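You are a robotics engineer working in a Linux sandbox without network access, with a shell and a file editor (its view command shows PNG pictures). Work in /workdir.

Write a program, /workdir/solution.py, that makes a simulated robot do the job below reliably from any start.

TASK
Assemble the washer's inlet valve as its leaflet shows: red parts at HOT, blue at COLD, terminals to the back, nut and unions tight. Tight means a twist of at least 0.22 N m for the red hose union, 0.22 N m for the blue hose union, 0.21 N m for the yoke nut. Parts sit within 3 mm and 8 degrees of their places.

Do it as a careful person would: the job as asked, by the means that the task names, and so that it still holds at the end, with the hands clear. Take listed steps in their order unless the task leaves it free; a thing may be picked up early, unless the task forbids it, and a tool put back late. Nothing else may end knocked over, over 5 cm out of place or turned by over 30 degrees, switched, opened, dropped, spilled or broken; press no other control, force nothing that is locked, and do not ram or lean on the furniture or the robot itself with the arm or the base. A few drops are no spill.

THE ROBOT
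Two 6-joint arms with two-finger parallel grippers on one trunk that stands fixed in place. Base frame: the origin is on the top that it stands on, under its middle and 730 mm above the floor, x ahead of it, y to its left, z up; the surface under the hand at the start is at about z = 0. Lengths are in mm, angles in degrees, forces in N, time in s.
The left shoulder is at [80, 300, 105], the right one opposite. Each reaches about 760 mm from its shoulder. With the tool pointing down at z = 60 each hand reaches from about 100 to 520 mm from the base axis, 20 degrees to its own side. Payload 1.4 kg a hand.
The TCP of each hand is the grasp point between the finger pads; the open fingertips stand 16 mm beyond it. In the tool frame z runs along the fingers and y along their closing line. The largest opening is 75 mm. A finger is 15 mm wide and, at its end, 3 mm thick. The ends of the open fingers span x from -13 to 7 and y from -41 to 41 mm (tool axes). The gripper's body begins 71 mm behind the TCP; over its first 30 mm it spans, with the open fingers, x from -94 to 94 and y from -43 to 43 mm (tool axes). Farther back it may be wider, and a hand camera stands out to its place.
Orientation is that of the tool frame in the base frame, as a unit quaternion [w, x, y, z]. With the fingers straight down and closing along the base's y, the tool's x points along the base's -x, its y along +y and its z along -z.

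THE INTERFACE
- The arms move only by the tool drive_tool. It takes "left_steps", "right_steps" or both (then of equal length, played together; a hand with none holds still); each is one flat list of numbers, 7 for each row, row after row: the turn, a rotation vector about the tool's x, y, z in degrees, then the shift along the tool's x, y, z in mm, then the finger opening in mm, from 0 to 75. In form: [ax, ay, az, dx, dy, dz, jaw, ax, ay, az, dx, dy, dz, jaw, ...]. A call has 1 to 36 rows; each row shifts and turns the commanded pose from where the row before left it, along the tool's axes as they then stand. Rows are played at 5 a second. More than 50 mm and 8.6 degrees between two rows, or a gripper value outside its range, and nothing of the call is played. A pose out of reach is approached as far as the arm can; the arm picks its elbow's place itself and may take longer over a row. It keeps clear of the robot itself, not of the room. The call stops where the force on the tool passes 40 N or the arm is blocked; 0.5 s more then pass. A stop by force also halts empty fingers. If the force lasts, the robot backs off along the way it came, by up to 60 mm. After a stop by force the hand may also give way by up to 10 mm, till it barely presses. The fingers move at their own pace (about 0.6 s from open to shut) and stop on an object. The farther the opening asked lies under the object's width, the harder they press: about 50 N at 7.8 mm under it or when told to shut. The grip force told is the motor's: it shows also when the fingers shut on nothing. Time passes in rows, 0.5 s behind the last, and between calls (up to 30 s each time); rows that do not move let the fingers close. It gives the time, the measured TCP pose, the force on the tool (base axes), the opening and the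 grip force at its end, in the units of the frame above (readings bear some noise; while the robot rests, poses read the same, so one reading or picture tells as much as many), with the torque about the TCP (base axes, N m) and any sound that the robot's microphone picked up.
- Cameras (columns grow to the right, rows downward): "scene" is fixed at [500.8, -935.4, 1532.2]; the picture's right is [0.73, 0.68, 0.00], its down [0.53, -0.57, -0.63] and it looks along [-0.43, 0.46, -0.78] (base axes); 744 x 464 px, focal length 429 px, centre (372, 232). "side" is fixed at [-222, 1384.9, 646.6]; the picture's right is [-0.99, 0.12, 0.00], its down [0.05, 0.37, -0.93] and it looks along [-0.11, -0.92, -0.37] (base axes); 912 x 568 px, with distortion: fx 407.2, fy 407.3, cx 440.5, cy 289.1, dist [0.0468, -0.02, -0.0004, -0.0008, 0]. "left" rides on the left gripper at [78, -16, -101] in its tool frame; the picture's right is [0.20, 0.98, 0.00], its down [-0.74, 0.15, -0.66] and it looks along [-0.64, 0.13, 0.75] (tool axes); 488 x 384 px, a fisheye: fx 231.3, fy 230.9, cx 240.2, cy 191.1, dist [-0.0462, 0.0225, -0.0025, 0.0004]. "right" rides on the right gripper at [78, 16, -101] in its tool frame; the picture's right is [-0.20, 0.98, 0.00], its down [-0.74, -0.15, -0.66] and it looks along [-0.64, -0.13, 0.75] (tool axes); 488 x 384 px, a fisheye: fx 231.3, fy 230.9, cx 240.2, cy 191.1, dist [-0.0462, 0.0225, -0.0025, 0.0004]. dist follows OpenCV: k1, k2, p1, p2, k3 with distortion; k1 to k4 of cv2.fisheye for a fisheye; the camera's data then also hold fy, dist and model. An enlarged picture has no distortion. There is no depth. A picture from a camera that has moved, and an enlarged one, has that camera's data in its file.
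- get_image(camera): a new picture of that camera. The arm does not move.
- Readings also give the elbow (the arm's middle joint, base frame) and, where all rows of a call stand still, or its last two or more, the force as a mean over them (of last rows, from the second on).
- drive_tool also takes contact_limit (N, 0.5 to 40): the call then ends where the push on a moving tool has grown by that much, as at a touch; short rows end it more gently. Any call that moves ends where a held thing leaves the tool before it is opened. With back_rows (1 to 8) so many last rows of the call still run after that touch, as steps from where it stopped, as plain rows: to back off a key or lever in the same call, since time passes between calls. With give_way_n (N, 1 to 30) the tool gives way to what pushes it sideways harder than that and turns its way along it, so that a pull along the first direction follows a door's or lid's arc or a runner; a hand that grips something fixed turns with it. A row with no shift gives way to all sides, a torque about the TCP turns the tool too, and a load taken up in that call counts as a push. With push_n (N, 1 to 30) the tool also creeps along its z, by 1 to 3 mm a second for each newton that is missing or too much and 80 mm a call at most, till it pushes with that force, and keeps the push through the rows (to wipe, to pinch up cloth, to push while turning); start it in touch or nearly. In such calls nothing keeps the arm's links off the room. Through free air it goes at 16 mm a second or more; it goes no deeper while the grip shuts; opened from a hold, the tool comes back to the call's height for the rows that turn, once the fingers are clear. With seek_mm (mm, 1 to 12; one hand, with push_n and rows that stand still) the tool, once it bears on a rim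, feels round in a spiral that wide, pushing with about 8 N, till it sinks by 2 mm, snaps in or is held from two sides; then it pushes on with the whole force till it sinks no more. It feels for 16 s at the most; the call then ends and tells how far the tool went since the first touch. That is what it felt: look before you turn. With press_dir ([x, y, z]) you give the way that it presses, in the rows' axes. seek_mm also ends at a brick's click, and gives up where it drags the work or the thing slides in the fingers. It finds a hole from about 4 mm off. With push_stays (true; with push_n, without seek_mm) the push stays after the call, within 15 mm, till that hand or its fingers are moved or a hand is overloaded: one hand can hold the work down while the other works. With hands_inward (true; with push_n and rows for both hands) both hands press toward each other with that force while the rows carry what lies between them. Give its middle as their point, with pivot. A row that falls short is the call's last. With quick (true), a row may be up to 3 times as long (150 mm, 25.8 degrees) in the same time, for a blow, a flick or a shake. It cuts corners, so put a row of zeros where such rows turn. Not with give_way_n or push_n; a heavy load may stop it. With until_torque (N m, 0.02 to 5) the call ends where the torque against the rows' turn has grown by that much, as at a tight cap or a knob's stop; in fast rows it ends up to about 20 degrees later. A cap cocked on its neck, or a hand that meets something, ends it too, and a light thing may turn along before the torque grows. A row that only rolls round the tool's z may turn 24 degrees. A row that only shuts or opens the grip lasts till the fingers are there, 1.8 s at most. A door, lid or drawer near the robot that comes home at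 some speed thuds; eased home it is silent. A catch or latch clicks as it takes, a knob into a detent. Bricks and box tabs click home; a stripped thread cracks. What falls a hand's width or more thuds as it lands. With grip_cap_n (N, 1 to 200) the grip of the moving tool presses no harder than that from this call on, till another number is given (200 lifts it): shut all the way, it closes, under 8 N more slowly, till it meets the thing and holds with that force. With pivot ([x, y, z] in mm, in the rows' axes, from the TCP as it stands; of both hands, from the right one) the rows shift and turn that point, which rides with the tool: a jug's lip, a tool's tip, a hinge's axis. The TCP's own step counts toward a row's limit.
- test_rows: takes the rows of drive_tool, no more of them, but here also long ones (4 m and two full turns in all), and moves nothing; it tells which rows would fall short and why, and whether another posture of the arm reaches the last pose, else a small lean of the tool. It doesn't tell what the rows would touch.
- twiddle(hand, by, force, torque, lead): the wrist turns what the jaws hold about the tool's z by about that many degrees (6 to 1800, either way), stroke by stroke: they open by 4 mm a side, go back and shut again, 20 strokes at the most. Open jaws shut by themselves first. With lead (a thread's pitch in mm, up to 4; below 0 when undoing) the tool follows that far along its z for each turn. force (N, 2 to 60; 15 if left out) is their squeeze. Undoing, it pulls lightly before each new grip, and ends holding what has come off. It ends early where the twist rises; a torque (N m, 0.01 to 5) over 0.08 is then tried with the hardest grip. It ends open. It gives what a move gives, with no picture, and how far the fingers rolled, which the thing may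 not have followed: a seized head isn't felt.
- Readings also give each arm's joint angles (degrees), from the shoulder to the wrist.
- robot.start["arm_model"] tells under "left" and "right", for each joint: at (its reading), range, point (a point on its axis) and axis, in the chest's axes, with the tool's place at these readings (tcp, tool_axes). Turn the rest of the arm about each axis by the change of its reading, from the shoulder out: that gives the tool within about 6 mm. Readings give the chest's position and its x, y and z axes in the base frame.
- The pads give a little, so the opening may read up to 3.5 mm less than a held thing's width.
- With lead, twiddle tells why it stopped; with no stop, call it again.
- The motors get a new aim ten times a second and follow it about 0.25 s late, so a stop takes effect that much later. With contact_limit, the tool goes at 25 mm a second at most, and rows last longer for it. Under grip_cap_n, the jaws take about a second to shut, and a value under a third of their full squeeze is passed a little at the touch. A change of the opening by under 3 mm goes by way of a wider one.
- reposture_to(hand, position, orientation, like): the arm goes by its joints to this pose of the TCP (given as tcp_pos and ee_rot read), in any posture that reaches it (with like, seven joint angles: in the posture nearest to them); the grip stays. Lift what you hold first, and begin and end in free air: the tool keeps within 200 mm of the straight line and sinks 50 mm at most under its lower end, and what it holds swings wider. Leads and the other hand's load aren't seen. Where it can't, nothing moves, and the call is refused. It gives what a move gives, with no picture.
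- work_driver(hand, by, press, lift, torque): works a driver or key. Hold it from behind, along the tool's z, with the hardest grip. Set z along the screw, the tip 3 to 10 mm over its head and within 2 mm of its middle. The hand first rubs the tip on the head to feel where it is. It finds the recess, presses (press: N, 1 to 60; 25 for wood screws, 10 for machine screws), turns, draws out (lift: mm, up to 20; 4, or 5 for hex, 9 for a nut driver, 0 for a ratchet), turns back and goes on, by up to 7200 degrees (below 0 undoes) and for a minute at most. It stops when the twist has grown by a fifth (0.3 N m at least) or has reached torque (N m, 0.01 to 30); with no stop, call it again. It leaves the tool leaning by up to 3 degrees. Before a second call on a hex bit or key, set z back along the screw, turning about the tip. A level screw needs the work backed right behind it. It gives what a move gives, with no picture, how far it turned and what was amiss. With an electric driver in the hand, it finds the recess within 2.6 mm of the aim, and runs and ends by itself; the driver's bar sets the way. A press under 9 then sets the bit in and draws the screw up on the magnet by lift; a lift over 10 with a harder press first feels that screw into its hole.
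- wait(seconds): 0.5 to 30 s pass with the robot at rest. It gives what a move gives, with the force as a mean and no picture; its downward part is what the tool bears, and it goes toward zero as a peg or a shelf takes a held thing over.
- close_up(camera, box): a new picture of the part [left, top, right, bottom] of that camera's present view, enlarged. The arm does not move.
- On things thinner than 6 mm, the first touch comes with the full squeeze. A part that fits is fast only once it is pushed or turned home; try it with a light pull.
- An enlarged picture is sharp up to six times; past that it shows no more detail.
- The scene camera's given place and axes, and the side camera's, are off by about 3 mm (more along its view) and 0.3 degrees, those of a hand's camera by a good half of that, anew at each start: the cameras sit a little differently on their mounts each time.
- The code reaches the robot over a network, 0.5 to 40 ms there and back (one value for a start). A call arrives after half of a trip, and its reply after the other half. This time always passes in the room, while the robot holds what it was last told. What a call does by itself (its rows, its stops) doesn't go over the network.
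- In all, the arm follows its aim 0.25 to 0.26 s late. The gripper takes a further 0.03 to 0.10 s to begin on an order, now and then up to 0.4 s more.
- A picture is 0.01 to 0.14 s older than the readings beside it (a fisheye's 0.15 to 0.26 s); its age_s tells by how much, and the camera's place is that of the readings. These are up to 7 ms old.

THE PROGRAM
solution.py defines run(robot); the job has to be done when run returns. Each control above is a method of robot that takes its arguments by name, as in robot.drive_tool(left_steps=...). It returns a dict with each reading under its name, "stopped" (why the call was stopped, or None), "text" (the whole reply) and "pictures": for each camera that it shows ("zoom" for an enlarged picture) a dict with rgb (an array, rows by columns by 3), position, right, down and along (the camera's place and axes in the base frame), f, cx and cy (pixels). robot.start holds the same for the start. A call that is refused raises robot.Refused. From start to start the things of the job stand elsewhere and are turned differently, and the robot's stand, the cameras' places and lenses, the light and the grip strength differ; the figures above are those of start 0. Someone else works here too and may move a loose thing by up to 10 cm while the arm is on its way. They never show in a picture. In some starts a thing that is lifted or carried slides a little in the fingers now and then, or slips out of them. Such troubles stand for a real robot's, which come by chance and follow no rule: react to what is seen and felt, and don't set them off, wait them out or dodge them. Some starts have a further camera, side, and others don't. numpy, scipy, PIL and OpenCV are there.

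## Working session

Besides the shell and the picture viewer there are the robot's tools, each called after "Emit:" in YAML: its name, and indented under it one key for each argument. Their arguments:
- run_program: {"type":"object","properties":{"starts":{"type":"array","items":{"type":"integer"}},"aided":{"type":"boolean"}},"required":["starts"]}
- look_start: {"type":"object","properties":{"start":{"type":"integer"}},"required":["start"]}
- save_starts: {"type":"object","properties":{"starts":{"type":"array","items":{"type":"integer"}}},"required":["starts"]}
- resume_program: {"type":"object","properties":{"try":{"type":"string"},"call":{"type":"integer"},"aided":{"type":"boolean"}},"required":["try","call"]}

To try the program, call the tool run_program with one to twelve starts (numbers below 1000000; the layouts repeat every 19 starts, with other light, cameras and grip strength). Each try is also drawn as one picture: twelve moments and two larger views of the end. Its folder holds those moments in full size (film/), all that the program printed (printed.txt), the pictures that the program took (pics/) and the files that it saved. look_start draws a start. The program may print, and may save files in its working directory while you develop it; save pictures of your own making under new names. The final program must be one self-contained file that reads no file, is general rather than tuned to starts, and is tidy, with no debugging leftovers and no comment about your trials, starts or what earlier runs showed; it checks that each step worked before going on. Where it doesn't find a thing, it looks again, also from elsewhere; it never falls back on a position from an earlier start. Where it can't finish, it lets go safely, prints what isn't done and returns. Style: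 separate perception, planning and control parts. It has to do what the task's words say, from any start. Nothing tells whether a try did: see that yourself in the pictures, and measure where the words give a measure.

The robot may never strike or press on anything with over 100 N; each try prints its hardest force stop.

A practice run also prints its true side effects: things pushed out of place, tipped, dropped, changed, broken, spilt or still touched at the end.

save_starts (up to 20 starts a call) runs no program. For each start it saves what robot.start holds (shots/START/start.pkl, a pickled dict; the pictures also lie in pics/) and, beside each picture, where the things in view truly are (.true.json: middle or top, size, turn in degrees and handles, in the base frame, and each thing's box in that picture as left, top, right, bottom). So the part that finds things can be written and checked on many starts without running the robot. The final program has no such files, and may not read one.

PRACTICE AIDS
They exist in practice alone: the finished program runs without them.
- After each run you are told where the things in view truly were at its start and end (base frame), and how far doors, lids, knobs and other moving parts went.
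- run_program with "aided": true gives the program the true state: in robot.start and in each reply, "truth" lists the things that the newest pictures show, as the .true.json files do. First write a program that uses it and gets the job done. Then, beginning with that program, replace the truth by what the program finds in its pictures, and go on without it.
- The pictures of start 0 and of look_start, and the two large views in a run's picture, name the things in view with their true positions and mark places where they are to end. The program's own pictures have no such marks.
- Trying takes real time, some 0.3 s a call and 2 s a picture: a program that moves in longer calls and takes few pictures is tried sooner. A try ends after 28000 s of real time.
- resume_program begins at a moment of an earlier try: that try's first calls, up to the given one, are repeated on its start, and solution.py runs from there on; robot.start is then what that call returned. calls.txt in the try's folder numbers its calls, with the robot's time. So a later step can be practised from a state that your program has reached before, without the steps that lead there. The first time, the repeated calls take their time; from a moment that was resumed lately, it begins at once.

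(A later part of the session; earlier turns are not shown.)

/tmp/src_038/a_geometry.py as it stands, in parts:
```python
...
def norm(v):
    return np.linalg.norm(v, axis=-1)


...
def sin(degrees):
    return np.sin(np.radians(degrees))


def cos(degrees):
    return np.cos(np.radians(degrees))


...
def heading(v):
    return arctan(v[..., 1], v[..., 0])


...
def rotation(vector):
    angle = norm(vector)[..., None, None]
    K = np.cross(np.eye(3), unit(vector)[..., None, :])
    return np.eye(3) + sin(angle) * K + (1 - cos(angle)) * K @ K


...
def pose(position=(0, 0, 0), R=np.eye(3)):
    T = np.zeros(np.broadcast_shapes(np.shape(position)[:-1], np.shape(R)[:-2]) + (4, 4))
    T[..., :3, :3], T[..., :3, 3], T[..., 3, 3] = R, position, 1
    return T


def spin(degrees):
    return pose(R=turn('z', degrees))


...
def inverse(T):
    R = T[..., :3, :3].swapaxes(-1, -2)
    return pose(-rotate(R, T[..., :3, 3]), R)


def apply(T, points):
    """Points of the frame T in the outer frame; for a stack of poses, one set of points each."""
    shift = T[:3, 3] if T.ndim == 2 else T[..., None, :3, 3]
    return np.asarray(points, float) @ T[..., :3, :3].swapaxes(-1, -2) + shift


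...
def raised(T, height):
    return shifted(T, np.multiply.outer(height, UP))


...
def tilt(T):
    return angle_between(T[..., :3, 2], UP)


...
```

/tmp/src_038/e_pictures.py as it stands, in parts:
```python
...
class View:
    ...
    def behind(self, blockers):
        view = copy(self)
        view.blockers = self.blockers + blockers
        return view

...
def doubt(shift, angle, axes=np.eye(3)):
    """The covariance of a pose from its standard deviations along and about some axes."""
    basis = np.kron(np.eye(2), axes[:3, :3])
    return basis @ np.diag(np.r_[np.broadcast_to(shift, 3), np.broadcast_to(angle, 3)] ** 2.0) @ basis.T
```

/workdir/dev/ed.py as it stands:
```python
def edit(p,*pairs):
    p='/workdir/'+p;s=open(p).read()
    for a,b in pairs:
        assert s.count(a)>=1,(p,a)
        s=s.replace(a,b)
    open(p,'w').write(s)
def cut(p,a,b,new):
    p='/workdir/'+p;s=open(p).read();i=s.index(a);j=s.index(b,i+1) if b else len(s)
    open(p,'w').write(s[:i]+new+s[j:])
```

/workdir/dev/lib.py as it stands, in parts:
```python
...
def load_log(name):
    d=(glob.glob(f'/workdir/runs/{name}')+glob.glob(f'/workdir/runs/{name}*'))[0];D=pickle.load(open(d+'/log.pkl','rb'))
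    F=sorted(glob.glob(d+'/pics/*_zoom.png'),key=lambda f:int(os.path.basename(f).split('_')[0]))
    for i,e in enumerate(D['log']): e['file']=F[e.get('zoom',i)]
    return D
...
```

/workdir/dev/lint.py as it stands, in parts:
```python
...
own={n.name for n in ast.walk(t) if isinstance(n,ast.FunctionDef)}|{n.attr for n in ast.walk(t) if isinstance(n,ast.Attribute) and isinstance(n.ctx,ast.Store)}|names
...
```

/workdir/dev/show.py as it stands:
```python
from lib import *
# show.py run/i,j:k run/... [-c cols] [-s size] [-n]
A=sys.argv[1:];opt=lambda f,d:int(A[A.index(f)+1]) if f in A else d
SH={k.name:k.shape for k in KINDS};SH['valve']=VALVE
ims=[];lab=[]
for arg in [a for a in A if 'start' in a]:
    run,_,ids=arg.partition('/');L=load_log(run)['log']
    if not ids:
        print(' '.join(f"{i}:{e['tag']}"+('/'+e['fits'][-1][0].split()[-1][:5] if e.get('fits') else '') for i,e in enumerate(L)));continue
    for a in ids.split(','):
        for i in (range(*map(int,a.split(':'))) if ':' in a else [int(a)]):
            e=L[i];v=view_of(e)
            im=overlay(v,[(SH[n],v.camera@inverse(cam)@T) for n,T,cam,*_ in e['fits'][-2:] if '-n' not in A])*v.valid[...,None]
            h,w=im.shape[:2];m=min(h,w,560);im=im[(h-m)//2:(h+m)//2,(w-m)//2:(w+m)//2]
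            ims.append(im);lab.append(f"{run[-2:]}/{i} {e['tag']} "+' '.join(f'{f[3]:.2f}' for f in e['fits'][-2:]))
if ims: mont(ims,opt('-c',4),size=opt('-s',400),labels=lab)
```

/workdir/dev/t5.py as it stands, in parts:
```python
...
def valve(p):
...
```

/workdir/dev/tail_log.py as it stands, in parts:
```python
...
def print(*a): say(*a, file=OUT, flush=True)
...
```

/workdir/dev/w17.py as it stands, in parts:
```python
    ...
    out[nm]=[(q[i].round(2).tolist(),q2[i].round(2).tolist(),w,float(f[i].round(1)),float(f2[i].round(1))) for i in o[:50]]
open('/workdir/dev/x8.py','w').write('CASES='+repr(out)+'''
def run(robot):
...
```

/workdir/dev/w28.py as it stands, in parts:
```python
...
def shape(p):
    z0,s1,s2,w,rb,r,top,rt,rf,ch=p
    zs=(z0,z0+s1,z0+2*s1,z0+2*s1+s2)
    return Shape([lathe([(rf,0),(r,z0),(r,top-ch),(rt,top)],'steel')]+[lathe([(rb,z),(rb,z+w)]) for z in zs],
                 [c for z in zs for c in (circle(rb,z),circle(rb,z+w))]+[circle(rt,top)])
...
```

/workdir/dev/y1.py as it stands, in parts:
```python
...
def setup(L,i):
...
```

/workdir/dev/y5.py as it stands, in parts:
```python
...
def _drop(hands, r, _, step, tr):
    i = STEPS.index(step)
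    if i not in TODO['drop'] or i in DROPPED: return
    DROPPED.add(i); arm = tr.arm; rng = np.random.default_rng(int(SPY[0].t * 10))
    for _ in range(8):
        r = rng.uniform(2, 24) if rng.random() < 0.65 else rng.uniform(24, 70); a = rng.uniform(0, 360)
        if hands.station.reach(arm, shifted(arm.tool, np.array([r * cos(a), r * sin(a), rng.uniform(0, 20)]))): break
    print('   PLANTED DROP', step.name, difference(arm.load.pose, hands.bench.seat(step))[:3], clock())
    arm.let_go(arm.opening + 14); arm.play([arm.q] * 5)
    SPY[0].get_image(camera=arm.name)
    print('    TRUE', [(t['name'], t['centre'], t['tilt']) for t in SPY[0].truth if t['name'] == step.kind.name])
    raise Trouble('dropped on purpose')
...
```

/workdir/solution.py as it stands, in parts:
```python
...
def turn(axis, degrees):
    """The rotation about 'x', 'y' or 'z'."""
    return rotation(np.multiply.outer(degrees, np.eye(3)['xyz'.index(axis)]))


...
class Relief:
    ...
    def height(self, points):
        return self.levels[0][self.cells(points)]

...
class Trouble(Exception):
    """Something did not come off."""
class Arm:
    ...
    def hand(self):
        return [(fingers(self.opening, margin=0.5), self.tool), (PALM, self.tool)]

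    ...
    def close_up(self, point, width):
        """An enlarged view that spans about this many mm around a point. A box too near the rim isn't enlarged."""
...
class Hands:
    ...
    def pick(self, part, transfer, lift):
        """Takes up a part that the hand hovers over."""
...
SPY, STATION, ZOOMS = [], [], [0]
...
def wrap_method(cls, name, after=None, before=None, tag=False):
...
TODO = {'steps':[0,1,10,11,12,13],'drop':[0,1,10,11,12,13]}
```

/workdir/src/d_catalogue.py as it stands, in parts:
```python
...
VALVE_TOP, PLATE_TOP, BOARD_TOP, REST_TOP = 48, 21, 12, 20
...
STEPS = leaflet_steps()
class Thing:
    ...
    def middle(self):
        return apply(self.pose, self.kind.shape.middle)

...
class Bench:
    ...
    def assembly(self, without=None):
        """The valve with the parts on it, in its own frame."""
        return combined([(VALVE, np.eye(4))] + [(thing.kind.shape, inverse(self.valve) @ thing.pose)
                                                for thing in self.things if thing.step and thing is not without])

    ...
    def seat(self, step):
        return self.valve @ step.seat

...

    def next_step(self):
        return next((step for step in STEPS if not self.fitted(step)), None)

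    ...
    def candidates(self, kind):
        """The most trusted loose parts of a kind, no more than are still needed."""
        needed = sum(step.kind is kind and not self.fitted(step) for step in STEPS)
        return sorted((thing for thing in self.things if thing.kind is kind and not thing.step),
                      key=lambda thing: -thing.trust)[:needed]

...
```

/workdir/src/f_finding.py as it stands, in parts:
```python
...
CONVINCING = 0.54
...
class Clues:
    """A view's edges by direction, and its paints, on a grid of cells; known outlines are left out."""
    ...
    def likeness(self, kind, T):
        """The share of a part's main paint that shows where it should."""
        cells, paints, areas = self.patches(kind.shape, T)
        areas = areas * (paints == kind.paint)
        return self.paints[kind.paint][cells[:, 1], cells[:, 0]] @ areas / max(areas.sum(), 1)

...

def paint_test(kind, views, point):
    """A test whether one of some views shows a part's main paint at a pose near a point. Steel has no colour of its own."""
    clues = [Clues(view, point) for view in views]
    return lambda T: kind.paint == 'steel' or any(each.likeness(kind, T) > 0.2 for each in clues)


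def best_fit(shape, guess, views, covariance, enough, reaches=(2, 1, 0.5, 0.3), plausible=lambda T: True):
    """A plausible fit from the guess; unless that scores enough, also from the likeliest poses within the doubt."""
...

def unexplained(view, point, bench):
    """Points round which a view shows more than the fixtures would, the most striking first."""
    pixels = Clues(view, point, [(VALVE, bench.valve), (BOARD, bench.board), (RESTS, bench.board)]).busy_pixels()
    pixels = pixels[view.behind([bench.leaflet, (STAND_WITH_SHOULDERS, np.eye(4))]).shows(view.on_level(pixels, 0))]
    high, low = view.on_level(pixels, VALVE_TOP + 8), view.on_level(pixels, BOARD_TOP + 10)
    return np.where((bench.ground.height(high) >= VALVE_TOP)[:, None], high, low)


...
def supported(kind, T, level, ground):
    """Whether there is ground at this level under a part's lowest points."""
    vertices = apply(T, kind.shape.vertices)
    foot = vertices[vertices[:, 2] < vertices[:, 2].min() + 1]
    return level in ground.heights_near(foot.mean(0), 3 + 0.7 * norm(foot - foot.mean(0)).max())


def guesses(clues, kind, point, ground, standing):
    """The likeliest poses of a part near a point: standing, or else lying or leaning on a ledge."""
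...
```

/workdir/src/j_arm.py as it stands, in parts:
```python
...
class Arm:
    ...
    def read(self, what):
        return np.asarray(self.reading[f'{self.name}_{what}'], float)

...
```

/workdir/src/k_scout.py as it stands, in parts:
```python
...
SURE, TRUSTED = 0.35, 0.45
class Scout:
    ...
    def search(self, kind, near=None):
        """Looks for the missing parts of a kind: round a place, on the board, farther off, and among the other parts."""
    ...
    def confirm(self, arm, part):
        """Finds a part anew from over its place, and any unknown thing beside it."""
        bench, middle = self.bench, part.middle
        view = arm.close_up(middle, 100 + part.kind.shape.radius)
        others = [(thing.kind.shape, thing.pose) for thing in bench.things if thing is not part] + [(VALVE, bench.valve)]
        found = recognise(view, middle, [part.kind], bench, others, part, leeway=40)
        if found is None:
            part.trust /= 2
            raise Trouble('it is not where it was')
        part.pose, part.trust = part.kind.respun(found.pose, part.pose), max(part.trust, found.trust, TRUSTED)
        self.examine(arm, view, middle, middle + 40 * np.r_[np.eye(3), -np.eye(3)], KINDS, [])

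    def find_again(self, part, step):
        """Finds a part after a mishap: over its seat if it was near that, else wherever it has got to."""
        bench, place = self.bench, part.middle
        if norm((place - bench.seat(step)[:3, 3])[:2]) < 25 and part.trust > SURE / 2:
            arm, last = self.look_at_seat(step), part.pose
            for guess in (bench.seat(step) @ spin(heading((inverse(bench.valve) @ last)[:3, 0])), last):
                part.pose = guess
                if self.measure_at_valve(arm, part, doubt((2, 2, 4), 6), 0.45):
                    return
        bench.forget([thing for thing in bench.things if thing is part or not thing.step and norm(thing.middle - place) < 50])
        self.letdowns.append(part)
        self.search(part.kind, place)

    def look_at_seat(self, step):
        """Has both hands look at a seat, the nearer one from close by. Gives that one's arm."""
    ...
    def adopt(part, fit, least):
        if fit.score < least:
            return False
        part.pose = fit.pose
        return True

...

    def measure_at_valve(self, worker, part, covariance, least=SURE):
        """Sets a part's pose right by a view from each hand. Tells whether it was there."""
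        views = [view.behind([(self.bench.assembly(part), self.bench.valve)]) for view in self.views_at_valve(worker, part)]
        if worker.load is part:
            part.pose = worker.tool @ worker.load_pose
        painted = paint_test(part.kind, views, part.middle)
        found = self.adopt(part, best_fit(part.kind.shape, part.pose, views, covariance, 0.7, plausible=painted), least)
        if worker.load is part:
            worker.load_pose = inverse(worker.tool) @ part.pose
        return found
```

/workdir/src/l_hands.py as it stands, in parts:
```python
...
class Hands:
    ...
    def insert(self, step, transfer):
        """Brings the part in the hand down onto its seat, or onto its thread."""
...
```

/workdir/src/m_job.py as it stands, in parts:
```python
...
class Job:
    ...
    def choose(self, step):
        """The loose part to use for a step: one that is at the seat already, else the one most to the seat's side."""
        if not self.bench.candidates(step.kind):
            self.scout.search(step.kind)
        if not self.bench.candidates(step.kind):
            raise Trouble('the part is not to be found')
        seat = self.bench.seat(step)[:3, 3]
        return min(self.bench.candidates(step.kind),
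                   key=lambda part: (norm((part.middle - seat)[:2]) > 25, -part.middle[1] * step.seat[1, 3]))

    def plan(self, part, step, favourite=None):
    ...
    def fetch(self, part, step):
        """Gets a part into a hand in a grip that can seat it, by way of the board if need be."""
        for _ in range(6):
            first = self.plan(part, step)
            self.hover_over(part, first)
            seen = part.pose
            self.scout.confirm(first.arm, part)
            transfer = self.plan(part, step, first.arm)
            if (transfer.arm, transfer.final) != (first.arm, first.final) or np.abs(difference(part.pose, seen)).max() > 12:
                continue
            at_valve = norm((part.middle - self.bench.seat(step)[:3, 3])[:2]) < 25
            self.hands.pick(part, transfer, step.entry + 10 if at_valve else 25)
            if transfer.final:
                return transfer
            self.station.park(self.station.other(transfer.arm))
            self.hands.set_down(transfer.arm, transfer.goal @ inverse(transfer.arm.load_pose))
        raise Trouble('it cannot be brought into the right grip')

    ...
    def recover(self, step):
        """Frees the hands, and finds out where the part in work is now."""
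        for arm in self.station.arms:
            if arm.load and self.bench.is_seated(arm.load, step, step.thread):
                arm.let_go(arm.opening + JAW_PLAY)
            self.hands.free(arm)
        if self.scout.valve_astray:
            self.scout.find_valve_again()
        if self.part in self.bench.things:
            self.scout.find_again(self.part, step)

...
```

```bash
cd /workdir; cat > /tmp/e.py <<'E'
import sys; sys.path.insert(0,'/workdir/dev')
from ed import edit
edit('src/d_catalogue.py',
('''    def next_step(self):''','''    def is_at_seat(self, part, step):
        """Whether a part is on, in or over a seat, however askew."""
        return norm((part.middle - self.seat(step)[:3, 3])[:2]) < 25

    def perches(self, part, step):
        """Poses in which a part may have come to rest at its seat: home, on top of what it goes onto, or cocked."""
        home = self.seat(step) @ spin(heading((inverse(self.valve) @ part.pose)[:3, 0]))
        cocked = [raised(home, min(step.entry / 2, 6)) @ pose(R=rotation(25 * np.array([cos(a), sin(a), 0]))) for a in range(0, 360, 45)]
        return [home, raised(home, step.entry), *cocked]

    def next_step(self):'''))
E
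python3 /tmp/e.py; cd dev; export OMP_NUM_THREADS=1 OPENBLAS_NUM_THREADS=1
cat > y6.py <<'E'
from y1 import *
import re
for name in sys.argv[1:]:
    L=load_log(name)['log'];txt=open(f'/workdir/runs/{name}/out.txt').read().split('\n')
    for k,l in enumerate(txt):
        if 'PLANTED' not in l: continue
        step=[s for s in STEPS if s.name in l][0];tr=eval([x for x in txt[k+1:k+4] if 'TRUE' in x][0].split('TRUE')[1]);n=int(re.search(r'pics (\d+)',l).group(1))
        s=next((s for s in (setup(L,i) for i in range(n,min(n+4,len(L))) if L[i]['tag']=='find_again') if s),None)
        if not s: print(name,step.name,'no seat look',[(t[1],t[2]) for t in tr]);continue
        b,views,kind,T,sc,idx=s;seat=b.seat(step);tr=min(tr,key=lambda t:norm(np.array(t[1])-seat[:3,3])) if tr else None
        me=min([t for t in b.things if t.kind is kind and not t.step],key=lambda t:norm(t.pose[:3,3]-seat[:3,3]))
        vs=[v.behind([(b.assembly(),b.valve)]) for v in views];t0=time.process_time();painted=paint_test(kind,vs,seat[:3,3]);out=[]
        for g in b.perches(me,step):
            f=best_fit(kind.shape,g,vs,doubt(4,7),0.7,plausible=painted);out.append((round(float(f.score),2),(apply(f.pose,kind.shape.middle)-seat[:3,3]).round().tolist(),round(tilt(f.pose))))
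            if f.score>0.7: break
        j=int(np.argmax([o[0] for o in out]))
        print(name[4:],step.name,'true',tr and (np.array(tr[1])-seat[:3,3]).round(),tr and tr[2],'| old',round(sc,2),'| new',j,out[j],[o[0] for o in out],f'{time.process_time()-t0:.0f}s',flush=True)
E
time (timeout 400 python3 y6.py 050_start{1,2,4,5,12} > /tmp/a.txt 2>&1 & timeout 400 python3 y6.py 050_start{8,13,14,16,17} > /tmp/b.txt 2>&1; wait); cat /tmp/a.txt /tmp/b.txt
```

```text
050_start1 diaphragm at HOT no seat look [([516.0, 179.0, 20.0], 0), ([465.0, -274.0, 20.0], 0)]
start1 diaphragm at COLD true [ 4. -5. 12.] 34 | old 0.28 | new 1 (0.81, [1.0, -1.0, 14.0], 34) [0.43, 0.81] 1s
start2 diaphragm at HOT true [ 0. -7.  8.] 0 | old 0.78 | new 0 (0.78, [-0.0, -0.0, 8.0], 0) [0.78] 0s
start2 diaphragm at COLD true [ 0.  1. 16.] 0 | old 0.8 | new 0 (0.81, [2.0, 8.0, 16.0], 1) [0.81] 0s
start2 strainer at HOT true [-11. -28.  16.] 0 | old 0.59 | new 0 (0.6, [-11.0, -23.0, 16.0], 0) [0.6, 0.21, 0.58, 0.58, 0.6, 0.6, 0.6, 0.58, 0.59, 0.43] 7s
start2 strainer at COLD true [-27. -75. -20.] 89 | old 0.24 | new 8 (0.28, [-1.0, 1.0, 24.0], 33) [0.25, 0.15, 0.24, 0.22, 0.16, 0.16, 0.19, 0.22, 0.28, 0.21] 7s
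start2 washer at HOT true [-70.  11. -57.] 180 | old 0.0 | new 0 (0.0, [1.0, 0.0, -2.0], 9) [0.0, 0.0, 0.0, 0.0, 0.0, 0.0, 0.0, 0.0, 0.0, 0.0] 6s
start2 washer at COLD true [-5. -5.  7.] 30 | old 0.82 | new 0 (0.84, [-3.0, 1.0, 8.0], 29) [0.84] 0s
start4 diaphragm at HOT true [21. 33. 16.] 0 | old 0.65 | new 5 (0.66, [15.0, 8.0, 14.0], 2) [0.65, 0.58, 0.58, 0.59, 0.58, 0.66, 0.64, 0.66, 0.66, 0.32] 5s
start4 diaphragm at COLD true [ 5. 21. 16.] 7 | old 0.78 | new 0 (0.79, [-6.0, -2.0, 16.0], 7) [0.79] 0s
050_start4 strainer at HOT no seat look [([395.0, 73.0, 20.0], 90), ([217.0, -101.0, 28.0], 0)]
start4 strainer at COLD true [19. 27. 38.] 0 | old 0.25 | new 1 (0.64, [8.0, 7.0, 38.0], 0) [0.28, 0.64, 0.28, 0.2, 0.31, 0.35, 0.32, 0.25, 0.32, 0.25] 7s
start5 diaphragm at HOT true [-6.  1. 12.] 20 | old 0.84 | new 0 (0.84, [-1.0, 0.0, 12.0], 20) [0.84] 0s
start5 diaphragm at COLD true [ 3.  6. 16.] 0 | old 0.84 | new 0 (0.84, [8.0, 5.0, 16.0], 0) [0.84] 0s
start5 strainer at HOT true [-6.  0. 16.] 0 | old 0.55 | new 0 (0.55, [-1.0, -0.0, 16.0], 3) [0.55, 0.23, 0.42, 0.33, 0.43, 0.34, 0.55, 0.39, 0.43, 0.45] 6s
start5 strainer at COLD true [-9. -4. 30.] 71 | old 0.24 | new 5 (0.24, [-5.0, -1.0, 21.0], 17) [0.23, 0.17, 0.22, 0.22, 0.16, 0.24, 0.21, 0.22, 0.22, 0.24] 7s
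start5 washer at HOT true [-74.  -1. -57.] 180 | old 0.0 | new 0 (0.0, [1.0, 1.0, -2.0], 5) [0.0, 0.0, 0.0, 0.0, 0.0, 0.0, 0.0, 0.0, 0.0, 0.0] 6s
start5 washer at COLD true [  5.  42. -21.] 180 | old 0.0 | new 7 (0.33, [-2.0, 4.0, 5.0], 16) [0.3, 0.31, 0.26, 0.3, 0.3, 0.26, 0.17, 0.33, 0.31, 0.2] 6s
start12 diaphragm at HOT true [ 9. -1. 12.] 20 | old 0.78 | new 0 (0.78, [-0.0, -0.0, 12.0], 19) [0.78] 0s
050_start12 diaphragm at COLD no seat look [([399.0, 59.0, 48.0], 0), ([374.0, -16.0, 56.0], 0)]
start12 strainer at HOT true [17.  1. 38.] 0 | old 0.33 | new 1 (0.62, [8.0, 2.0, 38.0], 1) [0.33, 0.62, 0.2, 0.21, 0.35, 0.32, 0.28, 0.34, 0.26, 0.24] 6s
start8 diaphragm at HOT true [-5.  7. 10.] 17 | old 0.42 | new 0 (0.45, [9.0, 0.0, 7.0], 21) [0.45, 0.42, 0.42, 0.43, 0.3, 0.25, 0.2, 0.25, 0.41, 0.41] 6s
start13 diaphragm at HOT true [-4. -5. 14.] 36 | old 0.82 | new 1 (0.81, [1.0, -1.0, 14.0], 36) [0.27, 0.81] 1s
start13 diaphragm at COLD true [-5. -3. 12.] 22 | old 0.75 | new 0 (0.74, [1.0, 1.0, 12.0], 22) [0.74] 0s
start13 strainer at HOT true [-85.  -7. -28.] 90 | old 0.31 | new 0 (0.34, [1.0, -1.0, 8.0], 14) [0.34, 0.15, 0.19, 0.26, 0.19, 0.22, 0.22, 0.22, 0.23, 0.22] 7s
050_start13 strainer at COLD no seat look [([388.0, -35.0, 64.0], 0), ([318.0, -83.0, 28.0], 180)]
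start13 washer at HOT true [ -2. -36. -21.] 180 | old 0.3 | new 0 (0.31, [-9.0, -6.0, 3.0], 2) [0.31, 0.29, 0.19, 0.2, 0.0, 0.31, 0.28, 0.29, 0.0, 0.21] 6s
050_start13 washer at COLD no seat look [([389.0, -35.0, 72.0], 180), ([455.0, -149.0, 50.0], 0)]
start14 diaphragm at HOT true [ 17. -24.  16.] 0 | old 0.2 | new 0 (0.8, [16.0, -15.0, 16.0], 1) [0.8] 0s
start14 diaphragm at COLD true [ 0. -8. 12.] 32 | old 0.77 | new 0 (0.77, [0.0, 1.0, 13.0], 32) [0.77] 0s
050_start14 strainer at HOT no seat look [([315.0, 152.0, 20.0], 90), ([498.0, -334.0, 28.0], 0)]
start14 strainer at COLD true [ 0. 81. 16.] 0 | old 0.29 | new 0 (0.3, [-0.0, 1.0, 10.0], 13) [0.3, 0.14, 0.22, 0.21, 0.16, 0.19, 0.19, 0.23, 0.18, 0.18] 7s
start14 washer at HOT true [ -8.  45. -48.] 0 | old 0.0 | new 0 (0.0, [1.0, 0.0, -2.0], 9) [0.0, 0.0, 0.0, 0.0, 0.0, 0.0, 0.0, 0.0, 0.0, 0.0] 6s
start14 washer at COLD true [ 0. -4.  7.] 31 | old 0.71 | new 1 (0.88, [0.0, 4.0, 8.0], 31) [0.35, 0.88] 1s
start16 diaphragm at HOT true [ 1. -5. 12.] 32 | old 0.75 | new 2 (0.75, [0.0, -0.0, 13.0], 31) [0.52, 0.3, 0.75] 1s
050_start16 diaphragm at COLD no seat look [([450.0, 60.0, 48.0], 0), ([429.0, -3.0, 56.0], 0)]
050_start16 strainer at HOT no seat look [([455.0, 76.0, 64.0], 0), ([332.0, -216.0, 28.0], 0)]
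050_start16 strainer at COLD no seat look [([389.0, 65.0, 64.0], 0), ([420.0, -34.0, 64.0], 0)]
start16 washer at HOT true [ 26.  59. -47.] 169 | old 0.0 | new 0 (0.0, [1.0, 0.0, -2.0], 7) [0.0, 0.0, 0.0, 0.0, 0.0, 0.0, 0.0, 0.0, 0.0, 0.0] 5s
050_start16 washer at COLD no seat look [([389.0, 64.0, 72.0], 180), ([319.0, -23.0, 14.0], 0)]
start17 diaphragm at HOT true [  6. -24.  16.] 0 | old 0.36 | new 1 (0.81, [-3.0, -16.0, 16.0], 1) [0.34, 0.81] 1s
start17 diaphragm at COLD true [21. -3. 16.] 0 | old 0.85 | new 0 (0.84, [13.0, 6.0, 16.0], 1) [0.84] 0s
start17 strainer at HOT true [-10.   4.  16.] 0 | old 0.4 | new 0 (0.59, [-20.0, 10.0, 16.0], 0) [0.59, 0.15, 0.44, 0.23, 0.23, 0.21, 0.42, 0.41, 0.36, 0.32] 6s
start17 strainer at COLD true [ 1. -1. 38.] 0 | old 0.34 | new 1 (0.61, [-8.0, 5.0, 38.0], 0) [0.33, 0.61, 0.23, 0.39, 0.41, 0.36, 0.33, 0.32, 0.24, 0.24] 7s
real	1m8.393s
user	2m3.583s
sys	0m0.502s
```

```bash
cd /workdir; grep -n -A12 "PLANTED DROP diaphragm at HOT" runs/050_start8/out.txt | cut -c1-150; grep -n "stopped: [^t]" -B4 runs/050_start8/out.txt | cut -c1-170 | head -14; cd dev; python3 show.py 050_start8/104:109 -c 5 -s 380
```

```text
81:   PLANTED DROP diaphragm at HOT [-1.68 -0.63 36.47] call 156 t 234.7 real 490 cpu 118 pics 104 MB 286
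82-    TRUE [('diaphragm', [450.0, 60.0, 51.0], 17), ('diaphragm', [409.0, -128.0, 20.0], 0)]
83-diaphragm at HOT: dropped on purpose
84-    anchor right 104 [ 0.64  0.4  -0.26 -0.03  0.13 -0.14] 
85-    anchor left 105 [-3.32  1.63 -3.49  0.44  0.39 -0.06] 
86-    fit find_again diaphragm [105, 104] 0.42 [ 4.07  1.01  1.89  8.54 19.27  1.  ]
87-    anchor right 107 [-0.07 -0.14  0.09 -0.05  0.02 -0.01] 
88-    anchor left 108 [ 3.63 -3.18  4.86 -0.59 -0.68 -0.08] 
89-    fit find_again diaphragm [108, 107] 0.11 [ -4.79 -17.85  -5.12  28.11  -5.08   0.22]
90-    recognise 110 [429. 104.  22.] None 2.0s
91-    recognise 111 [455.  52.  56.] ('diaphragm', array([464.4,  52.8,  27.2]), 22, 0.34) 1.6s
92-    recognise 113 [479.  26.  56.] None 4.6s
93-   survey done; missing [] 16 call 177 t 252.8 real 518 cpu 125 pics 114 MB 287
918-     line insert [-0.39  0.98  2.57  0.01 -0.17 -0.01] F [ 2.8  0.2 14.3] M [-0.05  0.05 -0.01] w 15.3 ff 26.2
919-     line insert [-0.69  0.77  3.47  0.09 -0.24  0.02] F [ 1.6  2.  18.9] M [-0.08  0.07 -0.09] w 15.3 ff 26.0
920-     line insert [-0.17  0.58  4.45  0.07 -0.05  0.13] F [ 0.5  2.8 23. ] M [-0.06  0.01 -0.06] w 15.3 ff 25.7
921-     line insert [-1.83  1.49  1.38  0.3   0.23  0.04] F [-1.   4.3 25.7] M [-0.08  0.03 -0.06] w 15.3 ff 25.9
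922:      [1485] stopped: stopped in row 5 (left hand): the force on the tool passed its limit at 43 N (the readings are from after the 
--
948-     line insert [-0.95 -0.66  2.65 -0.35  0.49  0.04] F [-4.9  2.7 10.2] M [ 0.01 -0.02 -0.03] w 15.4 ff 26.0
949-     line insert [-1.56 -0.66  3.59 -0.6  -0.21 -0.07] F [-0.5 -0.3 19.9] M [0.04 0.02 0.01] w 15.4 ff 26.0
950-     line insert [-1.25 -1.28  4.16 -0.25  0.27  0.11] F [-3.8  2.7 24.3] M [ 0.   -0.07 -0.06] w 15.4 ff 25.7
951-     line insert [-2.05  0.75  1.42 -0.11  0.48  0.21] F [-2.1  0.6 26.3] M [ 0.   -0.03  0.02] w 15.4 ff 25.6
952:      [1508] stopped: stopped in row 5 (left hand): the force on the tool passed its limit at 42 N (the readings are from after the 
```

View /tmp/m.png

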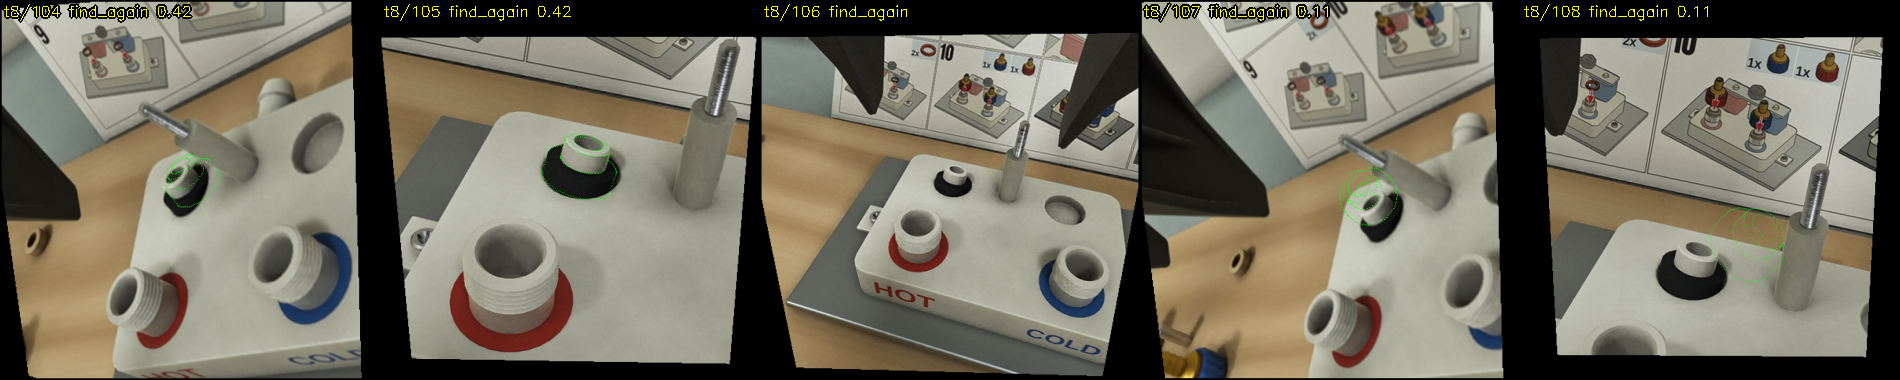

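```bash
cd /workdir; cat > /tmp/e.py <<'E'
import sys; sys.path.insert(0,'/workdir/dev')
from ed import edit
edit('src/d_catalogue.py',
('''        cocked = [raised(home, min(step.entry / 2, 6)) @ pose(R=rotation(25 * np.array([cos(a), sin(a), 0]))) for a in range(0, 360, 45)]
''','''        cocked = [raised(home, min(step.entry / 2, 6)) @ spin(a) @ pose(R=turn('x', 25)) @ spin(-a) for a in range(0, 360, 45)]
'''))
edit('src/f_finding.py',
('''    """Whether there is ground at this level under a part's lowest points."""
    vertices = apply(T, kind.shape.vertices)
''','''    """Whether there is ground at this level under a part's lowest points, and the part isn't inside the valve."""
    if level < VALVE_TOP == ground.height(apply(T, kind.shape.middle)):
        return False
    vertices = apply(T, kind.shape.vertices)
'''))
edit('src/k_scout.py',
('''        bench, middle = self.bench, part.middle
        view = arm.close_up(middle, 100''','''        bench, middle = self.bench, part.middle
        if bench.is_at_seat(part, bench.next_step()):
            if not self.measure_at_valve(arm, part, doubt(1.5, 4)):
                raise Trouble('it is not where it was')
            return
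        view = arm.close_up(middle, 100'''),
("            part.trust /= 2\n",""),
('''    def find_again(self, part, step):
        """Finds a part after a mishap: over its seat if it was near that, else wherever it has got to."""
        bench, place = self.bench, part.middle
        if norm((place - bench.seat(step)[:3, 3])[:2]) < 25 and part.trust > SURE / 2:
            arm, last = self.look_at_seat(step), part.pose
            for guess in (bench.seat(step) @ spin(heading((inverse(bench.valve) @ last)[:3, 0])), last):
                part.pose = guess
                if self.measure_at_valve(arm, part, doubt((2, 2, 4), 6), 0.45):
                    return
''','''    def find_again(self, part, step, least):
        """Finds a part after a mishap: at its seat if it was near that and fits there well enough, else wherever it has got to."""
        bench, place = self.bench, part.middle
        if bench.is_at_seat(part, step):
            arm, perches = self.look_at_seat(step), bench.perches(part, step)
            for guess in (perches[0], part.pose):
                part.pose = guess
                if self.measure_at_valve(arm, part, doubt(4, 7), least, perches):
                    return
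'''),
('''    def measure_at_valve(self, worker, part, covariance, least=SURE):
        """Sets a part's pose right by a view from each hand. Tells whether it was there."""
''','''    def measure_at_valve(self, worker, part, covariance, least=SURE, alternatives=()):
        """Sets a part's pose right by a view from each hand. Tells whether it was there, or near one of some other poses."""
'''),
('''        painted = paint_test(part.kind, views, part.middle)
        found = self.adopt(part, best_fit(part.kind.shape, part.pose, views, covariance, 0.7, plausible=painted), least)
''','''        found = self.adopt(part, fit_part(part.kind, [part.pose, *alternatives], views, covariance), least)
'''))
edit('src/f_finding.py',
('''def paint_test(kind, views, point):
    """A test whether one of some views shows a part's main paint at a pose near a point. Steel has no colour of its own."""
    clues = [Clues(view, point) for view in views]
    return lambda T: kind.paint == 'steel' or any(each.likeness(kind, T) > 0.2 for each in clues)


''',''),
('''def unexplained(view, point, bench):''','''def fit_part(kind, guesses, views, covariance, enough=0.7):
    """The best fit from some guesses at which a view also shows the part's main paint. Steel has no colour of its own."""
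    clues, fits = [Clues(view, apply(guesses[0], kind.shape.middle)) for view in views], []

    def painted(T):
        return kind.paint == 'steel' or any(each.likeness(kind, T) > 0.2 for each in clues)

    for guess in guesses:
        fits.append(best_fit(kind.shape, guess, views, covariance, enough, plausible=painted))
        if fits[-1].score > enough:
            break
    return max(fits, key=lambda fit: fit.score)


def unexplained(view, point, bench):'''),
('def fit_part(kind, guesses, views','def fit_part(kind, poses, views'),
('"""The best fit from some guesses at which','"""The best fit near one of some poses at which'),
('apply(guesses[0], kind','apply(poses[0], kind'),
('    for guess in guesses:\n        fits','    for guess in poses:\n        fits'))
edit('src/m_job.py',
('''        seat = self.bench.seat(step)[:3, 3]
        return min(self.bench.candidates(step.kind),
                   key=lambda part: (norm((part.middle - seat)[:2]) > 25, -part.middle[1] * step.seat[1, 3]))
''','''        return max(self.bench.candidates(step.kind),
                   key=lambda part: (self.bench.is_at_seat(part, step), part.middle[1] * step.seat[1, 3]))
'''),
('''            at_valve = norm((part.middle - self.bench.seat(step)[:3, 3])[:2]) < 25
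            self.hands.pick(part, transfer, step.entry + 10 if at_valve else 25)
''','''            self.hands.pick(part, transfer, step.entry + 10 if self.bench.is_at_seat(part, step) else 25)
'''),
("self.scout.find_again(self.part, step)","self.scout.find_again(self.part, step, TRUSTED if self.mishaps[step] < 3 else CONVINCING)"))
edit('dev/y5.py',("r = rng.uniform(2, 24) if rng.random() < 0.65 else rng.uniform(24, 70)","r = rng.uniform(3, 9)"),("rng.uniform(0, 20)]","rng.uniform(0, 8)]"))
E
python3 /tmp/e.py; cat >> dev/y5.py <<'E'
class Enough(Exception): pass
def _limit(*a):
    if SPY[0].t > TODO['until']: raise Enough()
def _restock(*a): raise Enough()
wrap_method(Arm, 'close_up', None, _limit)
wrap_method(Bench, 'distrust_loose_parts', None, _restock)
E
./build.sh; (cd dev; python3 lint.py); cp solution.py old/cand_051.py; ./mk.sh dev/y5.py "{'steps':[0,10,12,2],'drop':[0,10,12,2],'until':720}"
```

```text
2346 solution.py
undefined set()
unused ['run', '_']
attrs []
2488 solution.py
```

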